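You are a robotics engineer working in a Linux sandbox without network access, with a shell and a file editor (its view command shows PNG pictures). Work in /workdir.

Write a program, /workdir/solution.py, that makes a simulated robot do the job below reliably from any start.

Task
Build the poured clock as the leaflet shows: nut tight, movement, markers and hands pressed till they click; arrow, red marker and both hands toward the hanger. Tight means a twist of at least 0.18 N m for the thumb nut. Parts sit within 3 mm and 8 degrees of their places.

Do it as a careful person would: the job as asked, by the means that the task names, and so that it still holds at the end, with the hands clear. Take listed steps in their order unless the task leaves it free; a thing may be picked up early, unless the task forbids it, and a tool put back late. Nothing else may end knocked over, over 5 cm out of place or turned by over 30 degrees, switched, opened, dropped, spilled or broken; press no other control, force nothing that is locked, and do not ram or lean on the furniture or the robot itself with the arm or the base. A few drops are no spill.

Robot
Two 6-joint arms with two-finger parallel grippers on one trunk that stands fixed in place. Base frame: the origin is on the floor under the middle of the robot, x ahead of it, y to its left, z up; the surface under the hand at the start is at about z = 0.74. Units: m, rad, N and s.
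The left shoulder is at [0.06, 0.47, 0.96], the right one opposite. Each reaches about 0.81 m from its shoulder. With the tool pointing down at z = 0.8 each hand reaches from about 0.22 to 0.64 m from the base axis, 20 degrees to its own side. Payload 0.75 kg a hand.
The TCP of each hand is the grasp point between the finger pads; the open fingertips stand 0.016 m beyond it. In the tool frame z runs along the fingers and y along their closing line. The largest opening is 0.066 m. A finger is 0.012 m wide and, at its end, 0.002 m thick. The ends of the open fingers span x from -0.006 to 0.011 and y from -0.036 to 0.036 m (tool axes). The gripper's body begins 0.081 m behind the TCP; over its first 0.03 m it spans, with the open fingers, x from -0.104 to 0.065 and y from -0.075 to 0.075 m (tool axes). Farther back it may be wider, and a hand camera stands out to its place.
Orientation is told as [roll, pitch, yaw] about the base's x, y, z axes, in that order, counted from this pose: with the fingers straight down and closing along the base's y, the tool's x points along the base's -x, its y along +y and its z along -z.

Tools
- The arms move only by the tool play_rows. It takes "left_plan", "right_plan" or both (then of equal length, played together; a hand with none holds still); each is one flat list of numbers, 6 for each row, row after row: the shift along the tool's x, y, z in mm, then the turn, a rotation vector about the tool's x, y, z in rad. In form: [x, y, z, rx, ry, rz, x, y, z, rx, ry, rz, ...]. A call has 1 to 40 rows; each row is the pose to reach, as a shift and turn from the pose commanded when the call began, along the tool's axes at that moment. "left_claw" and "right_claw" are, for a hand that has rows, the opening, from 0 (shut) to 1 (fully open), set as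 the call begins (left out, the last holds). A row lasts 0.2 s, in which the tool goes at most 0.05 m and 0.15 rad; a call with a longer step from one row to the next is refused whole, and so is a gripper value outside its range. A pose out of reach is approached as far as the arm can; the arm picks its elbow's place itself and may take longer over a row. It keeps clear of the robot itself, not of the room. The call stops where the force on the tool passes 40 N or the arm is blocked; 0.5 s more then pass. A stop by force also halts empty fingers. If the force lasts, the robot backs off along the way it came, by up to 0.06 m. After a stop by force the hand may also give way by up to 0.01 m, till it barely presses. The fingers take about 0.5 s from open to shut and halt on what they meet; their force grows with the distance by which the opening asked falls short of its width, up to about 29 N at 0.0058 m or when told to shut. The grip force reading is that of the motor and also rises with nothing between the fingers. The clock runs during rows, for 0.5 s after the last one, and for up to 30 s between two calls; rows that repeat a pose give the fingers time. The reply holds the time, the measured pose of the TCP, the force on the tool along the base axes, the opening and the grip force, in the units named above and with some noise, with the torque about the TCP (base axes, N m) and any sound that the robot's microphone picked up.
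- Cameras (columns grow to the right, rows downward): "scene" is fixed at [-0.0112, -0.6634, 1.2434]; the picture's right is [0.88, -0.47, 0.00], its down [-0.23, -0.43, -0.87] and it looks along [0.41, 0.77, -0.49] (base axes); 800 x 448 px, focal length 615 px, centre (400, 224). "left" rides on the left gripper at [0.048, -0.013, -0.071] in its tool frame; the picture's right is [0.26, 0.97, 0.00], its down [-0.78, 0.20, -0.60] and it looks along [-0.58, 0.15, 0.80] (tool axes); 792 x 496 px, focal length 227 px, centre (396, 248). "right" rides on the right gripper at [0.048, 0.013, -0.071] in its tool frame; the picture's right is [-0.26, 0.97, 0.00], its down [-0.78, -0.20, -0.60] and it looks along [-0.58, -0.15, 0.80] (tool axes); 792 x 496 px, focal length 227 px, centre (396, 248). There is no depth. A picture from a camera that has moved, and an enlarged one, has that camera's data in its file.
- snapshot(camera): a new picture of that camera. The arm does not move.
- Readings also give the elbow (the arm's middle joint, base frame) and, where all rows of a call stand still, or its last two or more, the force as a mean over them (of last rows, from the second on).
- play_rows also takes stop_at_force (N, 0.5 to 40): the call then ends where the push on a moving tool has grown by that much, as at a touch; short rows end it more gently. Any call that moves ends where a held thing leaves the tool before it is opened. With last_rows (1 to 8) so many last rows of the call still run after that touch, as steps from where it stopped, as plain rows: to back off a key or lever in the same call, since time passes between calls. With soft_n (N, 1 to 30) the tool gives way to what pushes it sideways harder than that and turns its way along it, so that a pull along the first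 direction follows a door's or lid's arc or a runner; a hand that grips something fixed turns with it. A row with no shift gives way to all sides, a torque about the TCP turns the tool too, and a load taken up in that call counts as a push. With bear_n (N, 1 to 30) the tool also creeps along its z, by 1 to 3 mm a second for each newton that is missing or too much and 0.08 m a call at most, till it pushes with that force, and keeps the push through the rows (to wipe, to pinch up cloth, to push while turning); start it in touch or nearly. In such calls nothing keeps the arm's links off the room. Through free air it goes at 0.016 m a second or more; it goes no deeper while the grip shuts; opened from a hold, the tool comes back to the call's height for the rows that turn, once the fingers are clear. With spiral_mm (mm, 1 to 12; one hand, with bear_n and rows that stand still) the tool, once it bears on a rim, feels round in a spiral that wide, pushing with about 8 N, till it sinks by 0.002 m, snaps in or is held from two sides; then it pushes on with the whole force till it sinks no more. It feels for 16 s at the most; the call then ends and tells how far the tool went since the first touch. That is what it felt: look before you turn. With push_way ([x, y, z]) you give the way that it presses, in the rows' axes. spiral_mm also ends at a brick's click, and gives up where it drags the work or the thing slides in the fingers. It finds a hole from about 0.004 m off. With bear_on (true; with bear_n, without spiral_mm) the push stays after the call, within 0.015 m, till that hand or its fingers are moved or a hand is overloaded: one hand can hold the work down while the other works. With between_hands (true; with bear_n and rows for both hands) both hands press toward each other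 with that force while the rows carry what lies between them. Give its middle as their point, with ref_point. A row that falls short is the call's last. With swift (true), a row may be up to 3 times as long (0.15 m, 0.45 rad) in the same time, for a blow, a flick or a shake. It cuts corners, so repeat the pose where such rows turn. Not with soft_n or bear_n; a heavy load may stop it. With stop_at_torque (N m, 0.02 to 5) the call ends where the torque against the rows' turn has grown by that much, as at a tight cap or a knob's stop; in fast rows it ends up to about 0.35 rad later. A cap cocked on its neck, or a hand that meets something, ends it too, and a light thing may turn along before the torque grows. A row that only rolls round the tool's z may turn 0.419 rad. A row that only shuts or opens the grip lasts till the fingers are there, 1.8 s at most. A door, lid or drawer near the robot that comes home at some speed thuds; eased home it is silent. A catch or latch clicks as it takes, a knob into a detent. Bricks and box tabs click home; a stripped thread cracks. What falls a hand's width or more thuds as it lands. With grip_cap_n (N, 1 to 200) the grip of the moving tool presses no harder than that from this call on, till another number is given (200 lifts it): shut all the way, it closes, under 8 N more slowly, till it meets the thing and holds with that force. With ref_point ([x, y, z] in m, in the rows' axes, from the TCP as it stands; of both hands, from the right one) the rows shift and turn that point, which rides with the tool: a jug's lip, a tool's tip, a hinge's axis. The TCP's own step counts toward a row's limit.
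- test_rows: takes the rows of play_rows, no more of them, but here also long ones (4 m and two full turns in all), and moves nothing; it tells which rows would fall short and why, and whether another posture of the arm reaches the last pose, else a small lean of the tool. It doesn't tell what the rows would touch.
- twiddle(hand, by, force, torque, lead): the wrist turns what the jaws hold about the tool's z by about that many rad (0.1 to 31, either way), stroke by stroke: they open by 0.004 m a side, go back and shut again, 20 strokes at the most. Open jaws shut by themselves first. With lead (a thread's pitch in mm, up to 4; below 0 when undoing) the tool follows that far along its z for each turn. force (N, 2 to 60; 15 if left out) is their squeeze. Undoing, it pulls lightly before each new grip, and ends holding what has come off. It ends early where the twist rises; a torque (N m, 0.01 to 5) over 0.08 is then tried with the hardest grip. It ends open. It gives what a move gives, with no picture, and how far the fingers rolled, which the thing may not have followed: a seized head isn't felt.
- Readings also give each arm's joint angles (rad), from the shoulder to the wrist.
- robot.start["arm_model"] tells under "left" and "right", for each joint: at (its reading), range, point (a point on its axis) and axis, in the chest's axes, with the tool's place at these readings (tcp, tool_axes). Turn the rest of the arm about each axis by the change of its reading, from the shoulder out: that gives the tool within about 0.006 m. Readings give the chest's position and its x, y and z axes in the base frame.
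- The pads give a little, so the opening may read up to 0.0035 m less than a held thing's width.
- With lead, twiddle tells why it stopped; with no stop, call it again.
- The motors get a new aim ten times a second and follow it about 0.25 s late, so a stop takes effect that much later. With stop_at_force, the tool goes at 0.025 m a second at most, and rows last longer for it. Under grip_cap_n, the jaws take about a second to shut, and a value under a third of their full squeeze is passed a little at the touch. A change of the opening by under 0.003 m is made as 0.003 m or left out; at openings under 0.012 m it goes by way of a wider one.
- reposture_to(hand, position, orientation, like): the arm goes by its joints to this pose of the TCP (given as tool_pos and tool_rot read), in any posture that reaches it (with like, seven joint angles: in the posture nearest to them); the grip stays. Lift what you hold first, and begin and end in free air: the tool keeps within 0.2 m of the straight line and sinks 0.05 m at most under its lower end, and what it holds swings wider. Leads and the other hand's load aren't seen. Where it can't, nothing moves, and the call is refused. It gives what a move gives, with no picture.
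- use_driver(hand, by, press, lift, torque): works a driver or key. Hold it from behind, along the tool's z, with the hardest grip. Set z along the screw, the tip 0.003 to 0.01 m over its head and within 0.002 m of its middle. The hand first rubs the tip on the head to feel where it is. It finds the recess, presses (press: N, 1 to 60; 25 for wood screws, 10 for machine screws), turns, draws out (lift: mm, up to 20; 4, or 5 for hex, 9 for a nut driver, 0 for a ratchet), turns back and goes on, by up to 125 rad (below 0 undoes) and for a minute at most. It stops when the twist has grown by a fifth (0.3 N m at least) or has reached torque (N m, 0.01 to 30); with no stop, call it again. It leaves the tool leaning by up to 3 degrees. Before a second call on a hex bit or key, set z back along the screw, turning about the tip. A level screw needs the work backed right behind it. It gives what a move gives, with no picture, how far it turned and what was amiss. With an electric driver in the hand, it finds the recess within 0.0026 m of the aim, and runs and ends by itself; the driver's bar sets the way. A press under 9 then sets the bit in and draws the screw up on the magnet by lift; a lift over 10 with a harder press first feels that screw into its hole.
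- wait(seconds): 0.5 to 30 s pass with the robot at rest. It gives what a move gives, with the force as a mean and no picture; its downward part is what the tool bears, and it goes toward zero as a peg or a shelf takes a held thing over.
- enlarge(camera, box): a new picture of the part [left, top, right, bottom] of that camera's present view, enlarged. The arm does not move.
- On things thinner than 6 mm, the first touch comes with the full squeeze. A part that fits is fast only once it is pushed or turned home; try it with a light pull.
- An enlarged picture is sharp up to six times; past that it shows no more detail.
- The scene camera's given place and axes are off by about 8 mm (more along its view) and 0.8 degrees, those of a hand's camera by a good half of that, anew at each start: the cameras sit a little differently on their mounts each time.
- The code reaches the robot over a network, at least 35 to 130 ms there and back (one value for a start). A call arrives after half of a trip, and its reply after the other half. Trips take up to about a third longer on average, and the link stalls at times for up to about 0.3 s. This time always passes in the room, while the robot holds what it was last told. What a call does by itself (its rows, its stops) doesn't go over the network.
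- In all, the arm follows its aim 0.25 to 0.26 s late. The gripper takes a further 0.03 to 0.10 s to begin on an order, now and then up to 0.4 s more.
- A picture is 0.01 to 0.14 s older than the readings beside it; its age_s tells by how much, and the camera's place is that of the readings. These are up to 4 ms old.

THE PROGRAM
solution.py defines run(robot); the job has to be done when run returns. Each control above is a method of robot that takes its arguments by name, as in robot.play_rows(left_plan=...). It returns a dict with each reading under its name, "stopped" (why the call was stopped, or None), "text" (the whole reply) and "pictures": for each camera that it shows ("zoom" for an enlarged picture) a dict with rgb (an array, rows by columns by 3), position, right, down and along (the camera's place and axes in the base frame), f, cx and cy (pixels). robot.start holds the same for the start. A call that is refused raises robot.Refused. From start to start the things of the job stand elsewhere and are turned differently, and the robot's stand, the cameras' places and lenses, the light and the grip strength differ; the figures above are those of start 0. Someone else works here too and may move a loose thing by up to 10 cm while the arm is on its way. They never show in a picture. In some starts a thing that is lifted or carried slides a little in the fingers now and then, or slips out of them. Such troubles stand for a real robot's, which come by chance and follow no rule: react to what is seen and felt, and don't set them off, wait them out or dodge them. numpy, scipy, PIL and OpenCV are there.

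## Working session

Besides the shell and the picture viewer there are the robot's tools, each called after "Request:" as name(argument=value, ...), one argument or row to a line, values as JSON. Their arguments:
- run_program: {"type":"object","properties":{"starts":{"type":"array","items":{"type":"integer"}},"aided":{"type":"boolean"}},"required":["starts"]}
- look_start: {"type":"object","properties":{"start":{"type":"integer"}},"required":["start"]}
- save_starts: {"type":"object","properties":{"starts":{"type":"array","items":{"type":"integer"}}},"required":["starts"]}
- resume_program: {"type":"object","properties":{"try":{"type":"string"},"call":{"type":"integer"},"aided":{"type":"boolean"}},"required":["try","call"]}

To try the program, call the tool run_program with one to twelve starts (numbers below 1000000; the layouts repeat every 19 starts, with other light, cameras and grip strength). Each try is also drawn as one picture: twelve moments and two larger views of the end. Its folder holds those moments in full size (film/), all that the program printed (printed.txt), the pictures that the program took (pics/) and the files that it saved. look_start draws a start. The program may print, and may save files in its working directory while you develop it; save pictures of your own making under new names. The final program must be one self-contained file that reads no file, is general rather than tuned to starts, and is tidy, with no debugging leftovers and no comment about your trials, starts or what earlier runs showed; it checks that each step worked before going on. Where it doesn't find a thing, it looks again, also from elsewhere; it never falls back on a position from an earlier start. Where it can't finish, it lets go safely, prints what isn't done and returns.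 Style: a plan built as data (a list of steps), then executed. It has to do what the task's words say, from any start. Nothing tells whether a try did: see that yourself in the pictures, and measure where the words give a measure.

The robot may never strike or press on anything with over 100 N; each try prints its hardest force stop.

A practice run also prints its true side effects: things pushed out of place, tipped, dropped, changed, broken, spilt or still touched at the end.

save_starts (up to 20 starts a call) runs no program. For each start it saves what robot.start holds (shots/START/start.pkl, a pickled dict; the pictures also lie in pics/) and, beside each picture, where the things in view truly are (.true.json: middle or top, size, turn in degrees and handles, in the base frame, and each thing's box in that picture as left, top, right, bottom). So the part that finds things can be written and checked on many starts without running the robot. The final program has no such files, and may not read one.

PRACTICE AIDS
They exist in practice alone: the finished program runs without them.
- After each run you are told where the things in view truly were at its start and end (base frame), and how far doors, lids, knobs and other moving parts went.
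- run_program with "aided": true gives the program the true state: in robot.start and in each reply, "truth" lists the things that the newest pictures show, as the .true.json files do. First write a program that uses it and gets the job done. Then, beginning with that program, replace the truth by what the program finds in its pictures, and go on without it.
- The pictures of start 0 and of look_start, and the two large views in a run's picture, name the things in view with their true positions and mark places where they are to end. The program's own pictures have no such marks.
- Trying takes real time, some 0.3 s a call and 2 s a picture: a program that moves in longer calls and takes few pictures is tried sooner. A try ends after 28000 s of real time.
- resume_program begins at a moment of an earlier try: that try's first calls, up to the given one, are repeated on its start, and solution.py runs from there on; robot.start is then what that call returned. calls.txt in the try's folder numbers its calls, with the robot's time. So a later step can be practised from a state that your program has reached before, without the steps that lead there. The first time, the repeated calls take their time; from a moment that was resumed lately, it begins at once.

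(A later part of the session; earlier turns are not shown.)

```bash
cd /workdir && cat src/d2_things.py src/e_arm.py
```

```text
# ---------------------------------------------------------------- the other things

TABLE = 0.740
TRAY = 0.744
STAND_FACE = 0.7945
CASE_FLOOR = 8 * MM
CASE_RIM = 26 * MM
FACE = 32 * MM
FULL_GRIP = 200


def rounded_box(middle, half, height, radius):
    ball = np.vstack([ring(radius * np.cos(a), radius * np.sin(a), 12) for a in np.linspace(-np.pi / 2, np.pi / 2, 5)])
    corners = block((middle - half + radius, middle + half - radius), (radius - half, half - radius), (radius, height - radius))
    return (corners[:, None] + ball).reshape(-1, 3)


def off_notch(points, eye):
    return np.abs(np.arctan2(points[:, 1], points[:, 0])) > 0.16


def marker_shape(radius, tone):
    dome = np.vstack([ring(radius * np.cos(a), 9 + 1.5 * np.sin(a)) for a in (0, 0.4, 0.8, 1.2)])
    return [Piece(drum(radius, 0, 9), ANY, marks=48), Piece(dome, tone, marks=48)]


def blade(root, shoulder, widest, tip):
    return Piece([[x, side * y, 1.5] for x, y in ((0, root), (shoulder, widest), (tip, 0)) for side in (1, -1)], LIGHT, marks=70)


CASE_ROUND = [Piece(drum(75, 0, 26, 72), WARM, False, 100, off_notch), Piece(ring(66, 26, 72), DARK, False, 70, off_notch)]
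HANGER = [Piece(block((70, 122), (-11, 11), (3,)), WARM, False, 60, lambda points, eye: points[:, 0] > 84)]
CRADLE = [Piece(block((-36.4, 26.4), (side * 28.6, side * 31.4), (14.7,)), LIGHT, False, 40) for side in (1, -1)] + [
    Piece(block((end * 28.6 - 5, end * 31.4 - 5), (side * 14.2, side * 28), (14.7,)), LIGHT, False, 16,
          lambda points, eye: np.abs(points[:, 1]) < 27) for side in (1, -1) for end in (1, -1)]
CASE_OUTSIDE = HANGER + [Piece(drum(74.5, 0, 26, 72), marks=0)] + CASE_ROUND
CASE = CASE_OUTSIDE + CRADLE
SPINDLE = [Piece(drum(3.7, 18, 31.5, 16), WARM, marks=24), Piece(drum(3.4, 31.5, 38.5, 16), WARM, marks=20),
           Piece(drum(2.65, 38.5, 47.6, 16), ANY, marks=24),
           Piece(np.vstack([drum(1.75, 47.6, 52.1, 16), ring(0.9, 53.6, 16)]), ANY, marks=16)]
MOVEMENT = [Piece(rounded_box(-5, 28, 18, 2.5), DARK, marks=100),
            Piece([[11.6, 7.4, 18], [11.6, -7.4, 18], [21.8, 0, 18]], RED, False, 36)] + SPINDLE


def case_places(view, centre, half):
    plan = Plan(view, centre + 0.02 * UP, half, 3 * MM)
    return [place - 0.02 * UP for place in plan.discs(np.clip(plan.colours @ WARM, 0.1, 0.65), 75 * MM, 0.12, 0.4)]


def fit_case(view, place):
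    seen = fit_placed(view, CASE_ROUND[:1], level(place), [15, 15, 4, 1, 1, 1], 15 * MM)
    seen = fit_placed(view, CASE_ROUND, seen.pose, [5, 5, 4, 1, 1, 1], 4 * MM)
    local, warmth = best_heading(view, seen.local, block((96, 106, 116), (-8, -4, 0, 4, 8), (3,)), WARM)
    seen = fit_placed(view, CASE, view.pose @ local, [3, 3, 3, 1, 1, 3], 2.5 * MM)
    return seen if warmth > 0.25 and seen.quality > 0.5 and seen.count > 100 else None


def movement_places(view, centre, half):
    plan = Plan(view, centre + 0.014 * UP, half, 2 * MM)
    return [place - 0.014 * UP for place in plan.discs(plan.colours @ DARK, 29 * MM, 0.3, 0.6, 1.6)]


def fit_movement(view, place):
    spots = np.mgrid[-36:37:1.5, -36:37:1.5, 18:19].reshape(3, -1).T
    colours, shown = colours_at(view, inverse(view.pose) @ level(place), spots)
    red = shown & (colours @ RED > 0.6) & (colours[:, 1] - colours[:, 2] < 0.4)
    if red.sum() < 5:
        return None
    arrow = np.median(spots[red], 0) * [MM, MM, 0]
    fits = []
    for angle in bearing(arrow) + np.array([0, -0.4, 0.4]):
        guess = level(place + arrow - 15 * MM * way(angle), angle)
        seen = fit_placed(view, MOVEMENT[:2], guess, [5, 5, 4, 1, 1, 20], 8 * MM)
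        fits.append(fit_placed(view, MOVEMENT, seen.pose, [3, 3, 3, 1, 1, 5], 1.5 * MM))
    seen = max(fits, key=lambda fit: fit.quality)
    return seen if seen.quality > 0.55 and seen.count > 70 else None


class Kind:
    """A kind of small part: its shape, its size (mm) and the tone by which it stands out."""

    def __init__(self, name, shape, radius, height, tone, least, looks_right, pointed=False):
        self.name, self.shape, self.radius, self.height = name, shape, radius * MM, height * MM
        self.tone, self.least, self.looks_right, self.pointed = tone, least, looks_right, pointed
        self.grip, self.squeeze = (3 * MM, FULL_GRIP) if height > 5 else (0.5 * MM, 8)

    def places(self, plan):
        return plan.discs(plan.colours @ self.tone, self.radius, self.least, 0.7, 1.8)

    def colour_fits(self, sighting):
        (top, shown), (ground, bare) = (colours_at(sighting.view, sighting.local, ring(share * self.radius / MM, height / MM, 16))
                                        for share, height in ((0.7, self.height), (2.0, 0.0)))
        if shown.sum() < 4 or bare.sum() < 4:
            return False
        colour = np.median(top[shown], 0)
        return self.looks_right(colour, colour @ LIGHT - np.median(ground[bare] @ LIGHT))

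    def fit(self, view, guess, slack):
        """The part standing near a guessed pose, or None."""
        seen = fit_placed(view, self.shape[self.pointed:], guess, [slack / MM, slack / MM, 3, 1, 1, 10], slack)
        pose = seen.pose
        if self.pointed:
            spots = block(np.arange(14, 38, 3), (-2, 0, 2), (1.5,))
            pose = view.pose @ best_heading(view, seen.local, spots, LIGHT)[0]
        seen = fit_placed(view, self.shape, pose, [2, 2, 2, 0.7, 0.7, 6], 1.2 * MM)
        return seen if seen.quality > 0.6 and seen.count > 25 and self.colour_fits(seen) else None


def is_white(colour, lighter):
    return abs(colour @ WARM) < 0.3 and lighter > -0.15


def is_brass(colour, lighter):
    return colour[1] - colour[2] > 0.4 and colour[0] - colour[1] < 0.5


def is_red(colour, lighter):
    return colour[0] - colour[1] > 0.5


def is_black(colour, lighter):
    return abs(colour @ WARM) < 0.3 and lighter < -0.25


WASHER = Kind("rubber washer", [Piece(drum(14, 0, 4), DARK, marks=72)], 14, 4, DARK, 0.3, is_black)
NUT = Kind("thumb nut", [Piece(drum(12.7, 0, 9), ANY, marks=60), Piece(ring(12.7, 9), WARM, marks=60), Piece(ring(4.3, 9), ANY, False, 24)], 13, 9, WARM, 0.3, is_brass)
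RED_MARKER = Kind("red marker", marker_shape(8.5, RED), 8.5, 9, RED, 0.35, is_red)
BRASS_MARKER = Kind("brass marker", marker_shape(8.5, WARM), 8.5, 9, WARM, 0.3, is_brass)
WHITE_MARKER = Kind("white marker", marker_shape(6.5, LIGHT), 6.5, 9, LIGHT, 0.06, is_white)
HOUR_HAND = Kind("hour hand", [blade(3.5, 34.3, 5.5, 47.7), Piece(drum(9, 0, 8.5), ANY, marks=48),
                               Piece(ring(9, 8.5), LIGHT, marks=48), Piece(ring(2.8, 8.5), DARK, False, 16)],
                 9, 8.5, LIGHT, 0.06, is_white, True)
MINUTE_HAND = Kind("minute hand", [blade(4, 49.5, 4, 68.7), Piece(drum(7, 0, 8.7), ANY, marks=48),
                                   Piece(np.vstack([ring(7, 8.7), ring(5.6, 10.2)]), WARM, marks=48)],
                   7, 9, WARM, 0.25, is_brass, True)
KINDS = [WASHER, NUT, RED_MARKER, BRASS_MARKER, HOUR_HAND, MINUTE_HAND, WHITE_MARKER]


def parts_in(view, kinds, centre, half):
    """The small parts that stand round a centre on the table, as (kind, sighting) pairs."""
    plan = Plan(view, centre + 11 * MM * UP, half, 1.25 * MM)
    found = []
    for kind in kinds:
        for top in kind.places(plan)[:25]:
            seen = kind.fit(view, level(top - kind.height * UP), 4 * MM)
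            if seen:
                found.append((kind, seen))
    kept = []
    for kind, seen in sorted(found, key=lambda pair: -pair[1].quality):
        if all(length((seen.pose - other.pose)[:2, 3]) > 11 * MM for _, other in kept):
            kept.append((kind, seen))
    return kept

# ---------------------------------------------------------------- the arms

MOVING = [0, 1, 3, 4, 5, 6]
FINE = [1, 3, 4, 5]


class Chain:
    """The kinematics that the robot states for one arm."""

    def __init__(self, model, chest):
        self.zero = np.array(model["at"])[MOVING]
        self.limits = np.array(model["range"])[MOVING]
        self.points = apply(chest, np.array(model["point"])[MOVING])
        axes = np.array(model["axis"])[MOVING] @ chest[:3, :3].T
        self.axes = axes / length(axes)[:, None]
        self.end = chest @ frame(Rotation.from_matrix(np.array(model["tool_axes"]).T).as_matrix(), model["tcp"])

    def forward(self, joints):
        """The tool's pose and its rates of change with the joints."""
        pose, axes, points = np.eye(4), [], []
        for axis, point, angle in zip(self.axes, self.points, joints - self.zero):
            axes.append(pose[:3, :3] @ axis)
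            points.append(pose[:3, :3] @ point + pose[:3, 3])
            rotation = turn(axis * angle)
            pose = pose @ frame(rotation, point - rotation @ point)
        pose = pose @ self.end
        return pose, np.hstack([np.cross(axes, pose[:3, 3] - np.array(points)), axes]).T

    def solve(self, goal, joints):
        """Joint angles near the given ones that bring the tool to goal, and whether they do."""
        joints = joints.copy()
        for _ in range(40):
            pose, rates = self.forward(joints)
            miss = gap(pose, goal)
            if np.abs(miss).max() < 1e-5:
                return joints, True
            step = np.linalg.solve(rates.T @ rates + 1e-5 * np.eye(6), rates.T @ miss)
            joints += step * min(1.0, 0.4 / np.abs(step).max())
            joints[2] = max(joints[2], 0.05)
        return joints, False


def read_pose(reply, side):
    rotation = Rotation.from_euler("xyz", reply[side + "_tool_rot"]).as_matrix() @ TOOL_DOWN
    return frame(rotation, reply[side + "_tool_pos"])


def picture_pose(picture):
    axes = np.array([picture["right"], picture["down"], picture["along"]]).T
    return frame(Rotation.from_matrix(axes).as_matrix(), picture["position"])


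class Arm:
    """One arm: its self-calibration, its friction model and its moves, all in true room coordinates."""

    FULL_OPENING = 0.066
    STIFFNESS = np.array([43, 265, 227, 10.4, 37, 10.4])
    # Spread of the unknowns: joint offsets, shift of the arm, play between flange and fingers.
    ERROR_SPREAD = np.array([0.02] * 3 + [0.07] * 3 + [0.008] * 3 + [0.0007] * 3 + [0.005] * 3)

    def __init__(self, robot, side, link):
        start = robot.start
        self.side, self.link = side, link
        self.chain = Chain(start["arm_model"][side], frame(np.array(start["chest axes"]).T, start["chest position"]))
        self.shoulder = self.chain.points[1]
        self.errors = np.zeros(15)
        self.sightings = []
        self.take_reading(start)
        self.mount = inverse(read_pose(start, side)) @ picture_pose(start["pictures"][side])
        self.nominal_mount = self.mount
        self.focal = start["pictures"][side]["f"]
        self.picture_size = np.array(start["pictures"][side]["rgb"].shape[1::-1])
        self.command = None
        self.droop = np.array([0, 0.042, 0.035, 0, 0, 0])
        self.wander = np.zeros(6)

    def take_reading(self, reply):
        self.joints = self.chain.solve(read_pose(reply, self.side), np.array(reply[self.side + "_joint angles"])[MOVING])[0]
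        self.opening = reply[self.side + "_width"]
        self.twist = reply[self.side + "_ft_torque"][2]

    # ----- true kinematics

    def tool_at(self, joints):
        pose = self.chain.forward(joints + self.errors[:6])[0]
        return shifted(pose, self.errors[6:9]) @ nudged(np.eye(4), self.errors[9:])

    @property
    def tool(self):
        return self.tool_at(self.joints)

    def joints_for(self, tool, near):
        flange = shifted(tool @ inverse(nudged(np.eye(4), self.errors[9:])), -self.errors[6:9])
        joints, solved = self.chain.solve(flange, near + self.errors[:6])
        return joints - self.errors[:6], solved

    def posture(self, tool):
        """Joint angles for a tool pose with the elbow up, or None if it is out of comfortable reach."""
        wrist = tool[:3, 3] - 0.2 * tool[:3, 2] - self.shoulder
        if not 0.17 < length(wrist) < 0.592:
            return None
        hand = np.sign(self.chain.axes[0, 2])
        swing = bearing(self.chain.points[4] - self.shoulder)
        seed = np.array([self.chain.zero[0] + hand * wrap(bearing(wrist) - swing), 0.4, 1.5, 0.0, 1.2, 0.0])
        seed[5] = gap(self.tool_at(seed), tool)[3:] @ self.chain.forward(seed)[1][3:, 5]
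        joints, solved = self.joints_for(tool, seed)
        joints[5] = wrap(joints[5])
        inside = (joints > self.chain.limits[:, 0] + 0.15).all() and (joints < self.chain.limits[:, 1] - 0.15).all()
        return joints if solved and inside and joints[4] > 0.2 else None

    def learn(self, sighting, height, name):
        """Refines the calibration with a level thing at a known height; one name means one place."""
        self.sightings.append((name, height, sighting.view.joints, sighting.local, sighting.information))
        places = {label: levelled(self.tool_at(joints) @ self.mount @ local, z) for label, z, joints, local, _ in self.sightings}
        names, places = list(places), list(places.values())
        for _ in range(4):
            size = 15 + 3 * len(names)
            normal = np.diag(np.r_[self.ERROR_SPREAD ** -2.0, np.ones(size - 15)])
            pull = np.r_[-self.errors / self.ERROR_SPREAD ** 2, np.zeros(size - 15)]
            for label, _, joints, local, information in self.sightings:
                k = names.index(label)
                flange, joint_rates = self.chain.forward(joints + self.errors[:6])
                tool = self.tool_at(joints)
                camera = tool @ self.mount
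                pose = camera @ local
                from_tool = lever(pose[:3, 3] - tool[:3, 3])
                rates = np.zeros((6, size))
                rates[:, :15] = np.hstack([from_tool @ joint_rates, np.eye(6)[:, :3], from_tool @ in_axes(flange[:3, :3])])
                rates[[0, 1, 5], 15 + 3 * k + np.arange(3)] = -1
                axes = in_axes(camera[:3, :3])
                doubt = (axes @ np.linalg.inv(information + belief([50] * 6)) @ axes.T
                         + from_tool @ np.linalg.inv(belief([0.4, 0.4, 0.4, 0.15, 0.15, 0.15])) @ from_tool.T)
                miss = gap(pose, places[k])
                weight = np.linalg.inv(doubt)
                if len(self.sightings) > 5:
                    weight /= np.sqrt(1 + miss @ weight @ miss / 20)
                normal += rates.T @ weight @ rates
                pull += rates.T @ weight @ miss
            step = np.linalg.solve(normal, pull)
            self.errors = self.errors + step[:15]
            places = [nudged(p, np.array([x, y, 0, 0, 0, a])) for p, (x, y, a) in zip(places, step[15:].reshape(-1, 3))]

    # ----- pictures

    def look(self, at=None, radius=None):
        """A picture; given a point and a radius, one enlarged around them."""
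        if at is not None:
            seen = apply(inverse(self.tool @ self.mount), at)
            half = max(radius * self.focal * length(seen) / max(seen[2], 0.02) ** 2, self.picture_size[1] / 12)
            half = half * self.picture_size / self.picture_size[1]
            if seen[2] > 0.02 and half[0] < 0.42 * self.picture_size[0]:
                middle = np.clip(seen[:2] / seen[2] * self.focal + self.picture_size / 2, half, self.picture_size - half)
                box = [int(round(v)) for v in (*(middle - half), *(middle + half))]
                return View(self.link("enlarge", camera=self.side, box=box)["pictures"]["zoom"], self)
        return View(self.link("snapshot", camera=self.side)["pictures"][self.side], self)

    # ----- moves

    def rates_at(self, joints, point):
        """How a point of the tool shifts and turns with the joints."""
        pose, rates = self.chain.forward(joints + self.errors[:6])
        return lever(pose[:3, :3] @ point) @ rates

    def sag(self, joints):
        """By how much the command must lead each joint to bear the arm's weight."""
        return self.droop * self.rates_at(joints, [0, 0, -0.2])[2]

    def band(self, joints):
        """Half the width of the band in which friction holds each joint still."""
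        return np.array([4.5, 4 + 23 * abs(self.rates_at(joints, [0, 0, -0.2])[2, 1]), 10, 2.2, 2, 4]) * 0.001

    def anchor(self):
        """Gives the arm an absolute command, so that the commanded pose is known again."""
        pose = self.chain.forward(self.joints + self.sag(self.joints))[0]
        self.link("reposture_to", hand=self.side, position=pose[:3, 3].tolist(),
                  orientation=Rotation.from_matrix(pose[:3, :3] @ TOOL_DOWN).as_euler("xyz").tolist())
        self.command, self.wander = pose, np.zeros(6)

    def play(self, poses, opening=None, **options):
        """Plays commanded poses as rows; after a stop the commanded pose is no longer known."""
        commands = [self.command]
        for pose in poses:
            before, step = commands[-1], gap(commands[-1], pose)
            count = int(max(length(step[:3]) / 0.049, length(step[3:]) / 0.148)) + 1
            commands += [nudged(before, step * (k + 1) / count) for k in range(count)]
        for first in range(1, len(commands), 40):
            steps = [in_axes(self.command[:3, :3].T) @ gap(self.command, pose) for pose in commands[first:first + 40]]
            arguments = {self.side + "_plan": (steps / np.repeat([MM, 1], 3)).ravel().tolist(), **options}
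            if opening is not None:
                arguments[self.side + "_claw"] = float(np.clip(opening / self.FULL_OPENING, 0, 1))
            reply = self.link("play_rows", **arguments)
            self.command = commands[first:first + 40][-1]
            if reply["stopped"]:
                self.command = None
                raise Trouble(reply["stopped"])

    def follow(self, path, opening=None, free=True, pause=0):
        """Drags the joints along a path against gravity and friction; those with no way to go rest mid-band.

        The motors' aim wanders as the arm moves; in free air, where the joints end tells by how much."""
        if self.command is None:
            self.anchor()
        start, commands = self.joints, [self.command]
        at, side, run, wander = start.copy(), np.zeros(6), np.zeros(6), self.wander
        for joints in path:
            moves = np.abs(joints - at) > 0.0006
            run = np.where(moves, np.abs(joints - at) + run * (np.sign(joints - at) == side), run)
            side, at = np.where(moves, np.sign(joints - at), side), np.where(moves, joints, at)
            band = self.band(at)
            aim = at + self.sag(at) + wander + side * band
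            commands.append(self.chain.forward(aim)[0])
            wander = wander * np.exp(-length(gap(*commands[-2:])[:3]) / 0.06)
        self.play(commands[1:] + commands[-1:] * pause, opening)
        if free:
            lead = aim - self.joints - self.sag(self.joints)
            dragged = np.where((side == 0) & (np.abs(self.joints - start) > 0.0015), 0.5 * np.sign(self.joints - start), 0)
            sure = (side != 0) & ((len(path) < 3) | (run > 0.008))
            seen = np.clip(wander, lead - band, lead + band) - dragged * band * [1, 1, 1, 0, 0, 0]
            wander = wander + 0.6 * (np.where(sure, lead - side * band, seen) - wander)
            if len(path) > 4:
                self.droop += np.where(sure & (self.droop > 0), -0.25 * np.clip(wander, -0.006, 0.006), 0)
        self.wander = wander

    def path_through(self, goals, pace):
        """Joint angles, one set per row, along straight lines through the goals."""
        path, pose, joints = [], self.tool, self.joints
        for goal in goals:
            step = gap(pose, goal)
            end = self.posture(goal)
            roll = 0.0
            if end is not None and length(step[3:]) > 1.0:
                roll = end[5] - joints[5]
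                roll *= np.sign(self.chain.forward(joints)[1][3:, 5] @ pose[:3, 2])
                step = gap(pose, goal @ frame(turn_z(-roll)))
            count = int(max(length(step[:3]) / pace, (length(step[3:]) + abs(roll)) / 0.125)) + 1
            for share in np.arange(1, count + 1) / count:
                joints, solved = self.joints_for(nudged(pose, step * share) @ frame(turn_z(roll * share)), joints)
                if not solved:
                    raise Trouble(f"the {self.side} arm does not reach that far")
                path.append(joints)
            pose = goal
        return path

    def move(self, *goals, pace=0.04, **options):
        """Moves the tool along straight lines; pace is the longest step of a row."""
        path = self.path_through(goals, pace)
        self.follow(path, pause=int(pace > 0.02 and len(path) > 2), **options)

    def miss(self, goal, point):
        return gap(self.tool @ frame(place=point), goal @ frame(place=point))

    def correction(self, goal, point):
        """The joint step that brings a point of the tool to its place at the goal.

        Where they can, the shoulder and the wrist do it alone: the other joints then rest mid-band and hold still."""
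        rates, miss, step = self.rates_at(self.joints, point), self.miss(goal, point), np.zeros(6)
        step[FINE] = np.linalg.solve(rates[np.ix_([0, 1, 2, 5], FINE)], miss[[0, 1, 2, 5]])
        step[5] *= abs(step[5]) > 0.004
        if length((miss - rates @ step)[3:]) > 2 * DEG:
            return self.joints_for(goal, self.joints)[0] - self.joints
        return step

    def settle(self, goal, point, aside, height):
        """Corrects the pose till a point of the tool is that near to its place at the goal."""
        for _ in range(5):
            miss = self.miss(goal, point)
            if length(miss[:2]) < aside and abs(miss[2]) < height and length(miss[3:]) < 2.5 * DEG:
                return
            self.follow([self.joints + self.correction(goal, point)])

    def line_up(self, goal, point, height, aside):
        """Hovers about that high, where lowering the shoulder alone brings a point of the tool to its place at the goal."""
        for _ in range(5):
            miss, arc = self.miss(goal, point), self.rates_at(self.joints, point)[:3, 1]
            clear = 0.6 * height < -miss[2] < height + 5 * MM
            if clear and length(miss[:3] - arc * miss[2] / arc[2]) < aside and abs(miss[5]) < 0.7 * DEG and length(miss[3:]) < 2.5 * DEG:
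                return
            step = self.correction(goal, point)
            step[1] += height / arc[2]
            step[1] *= not (clear and abs(step[1]) < 0.007)
            self.follow([self.joints + step])

    def lower(self, goal, point, beyond):
        """Lowers a point of the tool to beyond its height at the goal, by the shoulder alone."""
        drop = apply(goal, point)[2] - beyond - apply(self.tool, point)[2]
        step = np.eye(6)[1] * drop / self.rates_at(self.joints, point)[2, 1]
        self.follow([self.joints + step / 2, self.joints + step], free=False)

    def push(self, point, *forces, toward=None, opening=None):
        """Bears straight down with a point of the tool, with one force after another; the last one stays.

        Given a pose toward which to slide, the wrist urges the point that way."""
        if self.command is None:
            self.anchor()
        rates, rest = self.rates_at(self.joints, point), self.joints + self.sag(self.joints) + self.wander
        if toward is not None:
            rest[3:5] += 1.5 * np.linalg.solve(rates[:2, 3:5], self.miss(toward, point)[:2])
        bends = np.outer(forces, -rates[2] / self.STIFFNESS)
        bends[:, 1] += self.band(self.joints)[1] * np.tanh(bends[:, 1] / 0.004)
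        self.play([self.chain.forward(rest + bend)[0] for bend in bends], opening)

    def roll(self, angle, pace=0.41, **options):
        """Turns the last joint alone, clockwise as the camera sees it; tells whether it was stopped."""
        if self.command is None:
            self.anchor()
        count = int(abs(angle) / pace) + 1
        rows = [v for k in range(count) for v in (0.0, 0.0, 0.0, 0.0, 0.0, float(angle * (k + 1) / count))]
        stopped = bool(self.link("play_rows", **{self.side + "_plan": rows}, **options)["stopped"])
        self.command = None if stopped else self.command @ frame(turn_z(angle))
        return stopped

    def grip(self, opening, **options):
        if self.command is None:
            self.anchor()
        self.play([self.command], opening, **options)
```

```bash
cd /workdir && cat src/f_cell.py src/g_steps.py
```

```text
# ---------------------------------------------------------------- the work cell

TRAVEL = 0.845
CARRY = 0.817
PADS = np.array([PAD_MIDDLE, 0, TIP])
TIPS = np.array([0, 0, TIP])


def hand_pose(point, angle, pitch=0.0, lean=0.0):
    """Tool pose with the middle of the pads' ends at a point.

    The camera looks toward angle; pitch swings the fingers that way and lean rolls them to its left."""
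    rotation = turn_z(angle) @ turn([0, -pitch, 0]) @ turn([lean, 0, 0]) @ TOOL_DOWN
    return frame(rotation, point - rotation @ PADS)


def outward(arm, point):
    return bearing(point - arm.shoulder)


def viewing_pose(arm, target, distance, twist=0.0, pitch=0.0):
    """A reachable tool pose from which the camera sees the target clear of the fingers."""
    for swing in pitch + np.arange(0, 70, 5) * DEG:
        rotation = turn_z(outward(arm, target)) @ turn([0, -swing, 0]) @ turn_z(twist) @ TOOL_DOWN
        pose = frame(rotation, target - rotation @ (arm.mount[:3, 3] + distance * np.array([-0.16, 0, 0.99])))
        if arm.posture(pose) is not None:
            return pose
    raise Trouble(f"the {arm.side} arm cannot look there")


def travel(arm, *goals, height=TRAVEL, **options):
    """Goes to the first goal over everything on the table, then on through the others."""
    def lifted(pose):
        return raised(pose, max(0.0, height - apply(pose, TIPS)[2]))

    here, there = arm.tool, goals[0]
    near = length((there - here)[:2, 3]) < 0.015 and length(gap(here, there)[3:]) < 0.3
    route = [] if near else [lifted(pose) for pose in (here, there) if lifted(pose)[2, 3] > pose[2, 3] + 1 * MM]
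    arm.move(*route, *goals, **options)


class Load:
    """A thing in an arm's fingers, and where it was taken from."""

    def __init__(self, arm, name, shape, height, origin):
        self.arm, self.name, self.shape, self.height, self.origin = arm, name, shape, height, origin
        self.held = self.taken = inverse(arm.tool) @ origin
        self.width = arm.opening

    @property
    def pose(self):
        return self.arm.tool @ self.held

    @property
    def point(self):
        return self.held[:3, 3]

    def tool_for(self, place):
        return place @ inverse(self.held)

    def height_over(self, place):
        return (self.pose[:3, 3] - place[:3, 3]) @ place[:3, 2]

    def refit(self, view):
        """Measures anew how the thing sits in the fingers."""
        camera = inverse(self.arm.mount)
        start, expected = camera @ self.held, camera @ self.taken
        best = None
        for spread, slack in (([2, 1, 1.5, 1, 2, 4], 2 * MM), ([4, 1, 4, 2, 12, 10], 5 * MM)):
            seen = fit_outline(view, self.shape, start, expected, belief(spread, camera[:3, :3]), slack)
            if best is None or seen.quality > best.quality + 0.1:
                best = seen
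            if best.quality > 0.7:
                break
        if best.quality < 0.45 or self.arm.opening < self.width - 3 * MM:
            raise Trouble(f"the {self.name} does not sit right in the fingers")
        self.held = best.in_hand
        return best


class Cell:
    """The robot, and what is known about the things on its table."""

    def __init__(self, robot):
        self.robot = robot
        self.left, self.right = self.arms = [Arm(robot, side, self.link) for side in ("left", "right")]
        self.clicks = 0
        self.pattern = self.load = None
        self.dial = self.case = self.tray_edge = None
        self.parts, self.spots, self.fitted = [], [], []

    def link(self, name, **arguments):
        try:
            reply = getattr(self.robot, name)(**arguments)
        except self.robot.Refused as refusal:
            raise Trouble(f"{name} was refused: {refusal}") from None
        for arm in self.arms:
            if arm.side + "_tool_pos" in reply:
                arm.take_reading(reply)
        self.clicks += any(sound in str(reply.get("heard")) for sound in ("click", "snap"))
        return reply

    def park(self, arm):
        place = np.array([0.33, arm.shoulder[1] * 0.9, 0.95])
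        if length(apply(arm.tool, TIPS) - place) > 0.03:
            travel(arm, hand_pose(place, outward(arm, place)))

    def use(self, arm):
        """Takes the other arm out of this one's way."""
        self.park(self.left if arm is self.right else self.right)
        return arm

    def search(self, arm, name, spots, height, places, fit, size):
        """Looks from above at one spot after another till the thing is found and fitted."""
        for x, y in spots:
            spot = np.array([x, y, height])
            travel(arm, viewing_pose(arm, spot, 0.31))
            for place in places(arm.look(), spot, 0.25)[:2]:
                try:
                    travel(arm, viewing_pose(arm, place, 0.17 + 1.4 * size))
                except Trouble:
                    continue
                view = arm.look(place, size + 0.03)
                for nearer in places(view, place, size + 0.08)[:1]:
                    seen = fit(view, nearer)
                    if seen:
                        return seen
        raise Trouble(f"the {name} is not to be found")

    def let_go(self, arm, opening, rise=0.035):
        arm.grip(opening)
        self.load = None
        arm.move(raised(arm.tool, rise), pace=0.02)

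    def put_down(self, place):
        load = self.load
        travel(load.arm, load.tool_for(raised(place, 15 * MM)), height=CARRY + max(0.0, apply(load.arm.tool, TIPS)[2] - load.pose[2, 3]))
        load.arm.move(load.tool_for(place), pace=0.005, free=False)
        self.let_go(load.arm, load.width + 14 * MM)

    def recover(self):
        """Puts back what is held and lifts both hands clear."""
        if self.load and self.load.arm.opening > self.load.width - 3 * MM:
            try:
                self.put_down(self.load.origin)
            except Trouble as trouble:
                print(f"the {self.load.name} could not be put back: {trouble}")
        self.load = None
        for arm in self.arms:
            low = TRAVEL - apply(arm.tool, TIPS)[2]
            if low > 0.005:
                self.let_go(arm, max(arm.opening + 10 * MM, 0.03), low)


def approach(arm, guess, grasp_for, hover, opening, locate, height=TRAVEL):
    """Hovers over a thing and looks till it is where it was last seen; gives its pose."""
    for _ in range(4):
        travel(arm, raised(grasp_for(guess), hover), height=height, opening=opening)
        before, guess = guess, locate(guess)
        if length((guess - before)[:2, 3]) < 6 * MM:
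            return guess
    raise Trouble("the thing does not stay in its place")


def take(arm, grasp, width, clearance=None, squeeze=FULL_GRIP):
    """Goes down onto a grasp and shuts the fingers; checks that they hold something of that width."""
    if clearance:
        arm.move(raised(grasp, clearance), pace=0.025)
        arm.settle(raised(grasp, clearance), PADS, 2.5 * MM, 4 * MM)
    arm.move(raised(grasp, 1 * MM), pace=0.012)
    arm.settle(grasp, PADS, 1.5 * MM, 1.2 * MM)
    arm.grip(0, grip_cap_n=squeeze)
    if not -3.5 * MM < arm.opening - width < 1.5 * MM:
        arm.grip(width + 12 * MM)
        raise Trouble("the fingers missed what they were to take")


def feel_in(load, seat, mouth):
    """Lowers the load onto a pin or socket whose mouth is that high over the seat; lifts it off again unless it sinks in."""
    arm, goal = load.arm, load.tool_for(raised(seat, mouth))
    arm.line_up(goal, load.point, 3 * MM, 1 * MM)
    arm.lower(goal, load.point, 4 * MM)
    if load.height_over(seat) > mouth - 2.8 * MM and length(arm.miss(goal, load.point)[:2]) < 2 * MM:
        arm.push(load.point, 4, 8, toward=goal)
    if load.height_over(seat) < mouth - 2 * MM:
        return True
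    arm.lower(goal, load.point, -4 * MM)
    return False


def press_home(cell, look, mouth):
    """Feels the load into its seat, presses it till it clicks and lets go; look gives the seat's pose."""
    load, arm, clicks = cell.load, cell.load.arm, cell.clicks

    def press(point, *forces):
        for force in forces:
            arm.push(point, 0.3 * force, 0.65 * force, force, force, 0.5 * force, 0)
            if cell.clicks > clicks:
                return True
        return False

    for _ in range(12):
        seat = look()
        if feel_in(load, seat, mouth) or cell.clicks > clicks:
            break
    else:
        raise Trouble(f"the {load.name} does not find its seat")
    clicked, top = press(load.point, 20, 28), raised(levelled(load.pose, seat[2, 3]), load.height + 1 * MM)
    cell.let_go(arm, load.width + 14 * MM, 0.035 if clicked else load.height + 8 * MM)
    if not clicked:
        corner = PADS + [np.clip(-0.04 * arm.tool[2, 0], -5 * MM, 5 * MM), 0, 0]
        goal = shifted(arm.tool, top[:3, 3] - apply(arm.tool, corner))
        arm.grip(load.width / 2)
        arm.line_up(goal, corner, 4 * MM, 1 * MM)
        arm.lower(goal, corner, 4 * MM)
        clicked = press(corner, 22, 32)
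        arm.move(raised(arm.tool, 0.03), pace=0.02)
    if not clicked:
        raise Trouble(f"the {load.name} does not click home")


# ---------------------------------------------------------------- the case, the movement and the dial

def find_cameras(cell):
    """Measures where each camera sits on its gripper."""
    for arm in cell.arms:
        arm.mount = find_mount(View(cell.robot.start["pictures"][arm.side], arm), arm.nominal_mount)[0]


def calibrate(cell, arm, height, views):
    """Learns an arm's errors from views of the dial, each given by distance, twist and pitch."""
    for view in views:
        travel(arm, viewing_pose(arm, cell.dial[:3, 3], *view))
        seen = cell.pattern.find(arm.look(cell.dial[:3, 3], 1.3 * DIAL_RADIUS), cell.dial, (20, 20, 15, 6, 6, 20))
        if not seen:
            arm.sightings.clear()
            raise Trouble("the dial is not to be seen")
        arm.learn(seen, height, "dial")
        cell.dial = levelled(seen.pose, height)


def find_dial(cell):
    spots = [(0.45, 0.40), (0.45, 0.22), (0.42, 0.55), (0.45, 0.0)]
    return cell.search(cell.use(cell.left), "dial", spots, STAND_FACE, dial_places, fit_dial, DIAL_RADIUS)


def study_dial(cell):
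    """Learns the dial's pattern, and from it the left arm's errors."""
    seen = find_dial(cell)
    cell.pattern = Pattern(seen)
    cell.left.learn(seen, STAND_FACE, "dial")
    cell.dial = levelled(seen.pose, STAND_FACE)
    calibrate(cell, cell.left, STAND_FACE, [(0.17, 0, 0), (0.17, 1.6, 0), (0.17, -1.6, 0), (0.2, 0, 0.5)])


def locator(arm, name, places, fit, height, size):
    """A function that finds a thing again from where the arm stands."""
    def locate(guess):
        for window in ((guess[:3, 3], size), ()):
            view = arm.look(*window)
            for place in places(view, guess[:3, 3], size + 0.1)[:2]:
                seen = fit(view, place)
                if seen:
                    return levelled(seen.pose, height)
        raise Trouble(f"the {name} is no longer where it was")
    return locate


def find_case(cell):
    spots = [(0.42, 0.10), (0.40, -0.05), (0.36, 0.25), (0.52, 0.10)]
    if cell.case is not None:
        spots.insert(0, cell.case[:2, 3])
    cell.case = levelled(cell.search(cell.left, "case", spots, TABLE, case_places, fit_case, 0.11).pose, TABLE)


def free_lane(cell):
    """The edges (y) of the bare strip of table between the trays."""
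    arm, y = cell.left, cell.case[1, 3]
    spot = np.array([0.37, y, TRAY])
    travel(arm, viewing_pose(arm, spot, 0.33, -outward(arm, spot)))
    plan = Plan(arm.look(), spot, 0.33, 3 * MM)
    warmth = plan.colours @ WARM
    round_case = plan.valid & (np.abs(length(plan.points - cell.case[:3, 3]) - 0.1) < 0.012)
    band = plan.valid & (np.abs(plan.points[..., 0] - spot[0]) < 0.08)
    blocked = plan.points[(band & (warmth < np.median(warmth[round_case]) - 0.07)).sum(1) > 12, 0, 1]
    return max(blocked[blocked < y], default=y - 0.15), min(blocked[blocked > y], default=y + 0.15)


def place_case(cell):
    """Slides the case to where both arms reach it, with its hanger away from the robot."""
    arm = cell.use(cell.left)
    find_case(cell)
    cell.tray_edge, left_edge = free_lane(cell)
    middle = np.array([0.345, (cell.tray_edge + left_edge) / 2, TABLE])
    goal = level([0.33, min(max(cell.tray_edge + 0.105, -0.02), middle[1]), TABLE], 25 * DEG)

    def route(case, spot):
        """The hand's poses while it takes the case by its wall at a spot and moves it."""
        grasp = hand_pose(0.0705 * way(spot[0]) + 0.012 * UP, spot[0] + spot[1])
        swing = wrap(heading(goal) - heading(case))
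        stations = [level(middle, heading(case) + swing * share) for share in np.linspace(0, 1, int(abs(swing) / 0.3) + 2)]
        return [pose @ grasp for pose in (case, *stations, goal)]

    def effort(spot):
        postures = [arm.posture(pose) for pose in route(cell.case, spot)]
        if any(joints is None for joints in postures):
            return np.inf
        rolls = np.array([joints[5] for joints in postures])
        return np.abs(rolls).max() + 10 * np.abs(np.diff(rolls)).max() - 4 * min(joints[2] for joints in postures)

    spot = min(((hour * 30 * DEG, side * np.pi / 2) for hour in range(1, 12) for side in (1, -1)), key=effort)
    locate = locator(arm, "case", case_places, fit_case, TABLE, 0.12)
    cell.case = approach(arm, cell.case, lambda pose: route(pose, spot)[0], 0.08, 0.035, locate)
    if effort(spot) == np.inf:
        raise Trouble("the case is out of the hand's reach")
    grasp, *stations = route(cell.case, spot)
    take(arm, grasp, 9 * MM, 0.025)
    arm.move(*[raised(pose, 1.5 * MM) for pose in stations], pace=0.02, free=False)
    cell.let_go(arm, 0.035)
    travel(arm, viewing_pose(arm, goal[:3, 3], 0.25))
    cell.case = locate(goal)
    if length(gap(cell.case, goal)[:2]) > 0.02 or abs(gap(cell.case, goal)[5]) > 15 * DEG:
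        raise Trouble("the case did not come along")


def insert_movement(cell):
    arm = cell.use(cell.left)

    def grasp_for(pose):
        return hand_pose(apply(pose, [-5 * MM, 0, 9 * MM]), heading(pose))

    def look():
        view = arm.look()
        covers = loops_of(view, MOVEMENT, cell.load.refit(view).local)
        case = fit_placed(view, CASE, cell.case, [5, 5, 1, 0.3, 0.3, 3], 4 * MM, covers)
        if case.quality < 0.5:
            find_case(cell)
            travel(arm, cell.load.tool_for(raised(cell.case, 0.033)))
        else:
            cell.case = levelled(case.pose, TABLE)
        return raised(cell.case, CASE_FLOOR)

    x, y = cell.dial[:2, 3]
    spots = [(x - 0.16, y), (x - 0.16, y - 0.15), (x - 0.16, y + 0.15), (0.4, 0.1)]
    pose = levelled(cell.search(arm, "movement", spots, TRAY, movement_places, fit_movement, 0.04).pose, TRAY)
    pose = approach(arm, pose, grasp_for, 0.06, arm.FULL_OPENING, locator(arm, "movement", movement_places, fit_movement, TRAY, 0.05))
    take(arm, grasp_for(pose), 56 * MM, 0.018)
    cell.load = Load(arm, "movement", MOVEMENT, 18 * MM, pose)
    travel(arm, cell.load.tool_for(raised(cell.case, 0.033)), height=0.79)
    press_home(cell, look, 5.5 * MM)


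def look_at_case(cell):
    """Checks that the movement sits in the case, and measures where both are."""
    arm = cell.use(cell.left)
    travel(arm, viewing_pose(arm, cell.case[:3, 3], 0.22))
    cell.case = locator(arm, "case", case_places, fit_case, TABLE, 0.12)(cell.case)


def mount_dial(cell):
    """Takes the dial between its rim and the nine o'clock pin and lowers it over the spindle."""
    arm = cell.use(cell.left)

    def grasp_for(pose):
        return hand_pose(apply(pose, [0, 87.7 * MM, -1.6 * MM]), heading(pose), lean=-18 * DEG)

    def find(guess, *spread):
        seen = cell.pattern.find(arm.look(), guess, *spread)
        if not seen:
            raise Trouble("the dial is not where it should be")
        return seen

    def carry(place, **options):
        arm.move(load.tool_for(place), **options)
        load.held = find(load.pose, (5, 5, 5, 5, 5, 5)).in_hand

    look_at_case(cell)
    seat = raised(cell.case, FACE)
    cell.dial = approach(arm, cell.dial, grasp_for, 0.05, 0.04, lambda guess: level_at(find(guess).pose))
    take(arm, grasp_for(cell.dial), 26 * MM, 0.015)
    cell.load = load = Load(arm, "dial", DIAL, 0.0, cell.dial)
    carry(raised(cell.dial, 0.035), pace=0.015)
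    carry(raised(seat, 0.052), pace=0.03)
    for _ in range(4):
        arm.line_up(load.tool_for(raised(seat, 0.033)), load.point, 5 * MM, 1 * MM)
        carry(raised(seat, 8 * MM), pace=0.004, free=False)
        if load.height_over(seat) < 13 * MM:
            break
        carry(raised(seat, 0.04), pace=0.01)
    else:
        raise Trouble("the dial does not go over the spindle")
    carry(raised(seat, -2 * MM), pace=0.003, free=False)
    cell.let_go(arm, 0.04, 0.05)
    travel(arm, viewing_pose(arm, seat[:3, 3], 0.24))
    seen = find(seat)
    cell.dial = seen.pose


def align_arms(cell):
    """Learns the right arm's errors from the mounted dial, and makes both arms agree on where it is."""
    arm, place = cell.use(cell.right), cell.dial[:2, 3]
    calibrate(cell, arm, TABLE + FACE, [(0.25, 0, 0), (0.17, 0, 0.5), (0.17, 1.2, 0), (0.17, -1.2, 0)])
    arm.errors[6:8] += place - cell.dial[:2, 3]
    cell.dial[:2, 3] = place
    edge = cell.tray_edge
    cell.spots = [np.array([x, edge + y, TRAY]) for x, y in
                  ((0.36, -0.10), (0.53, -0.10), (0.68, -0.12), (0.30, -0.15), (0.42, -0.28), (0.60, -0.28), (0.52, 0.05))]
```

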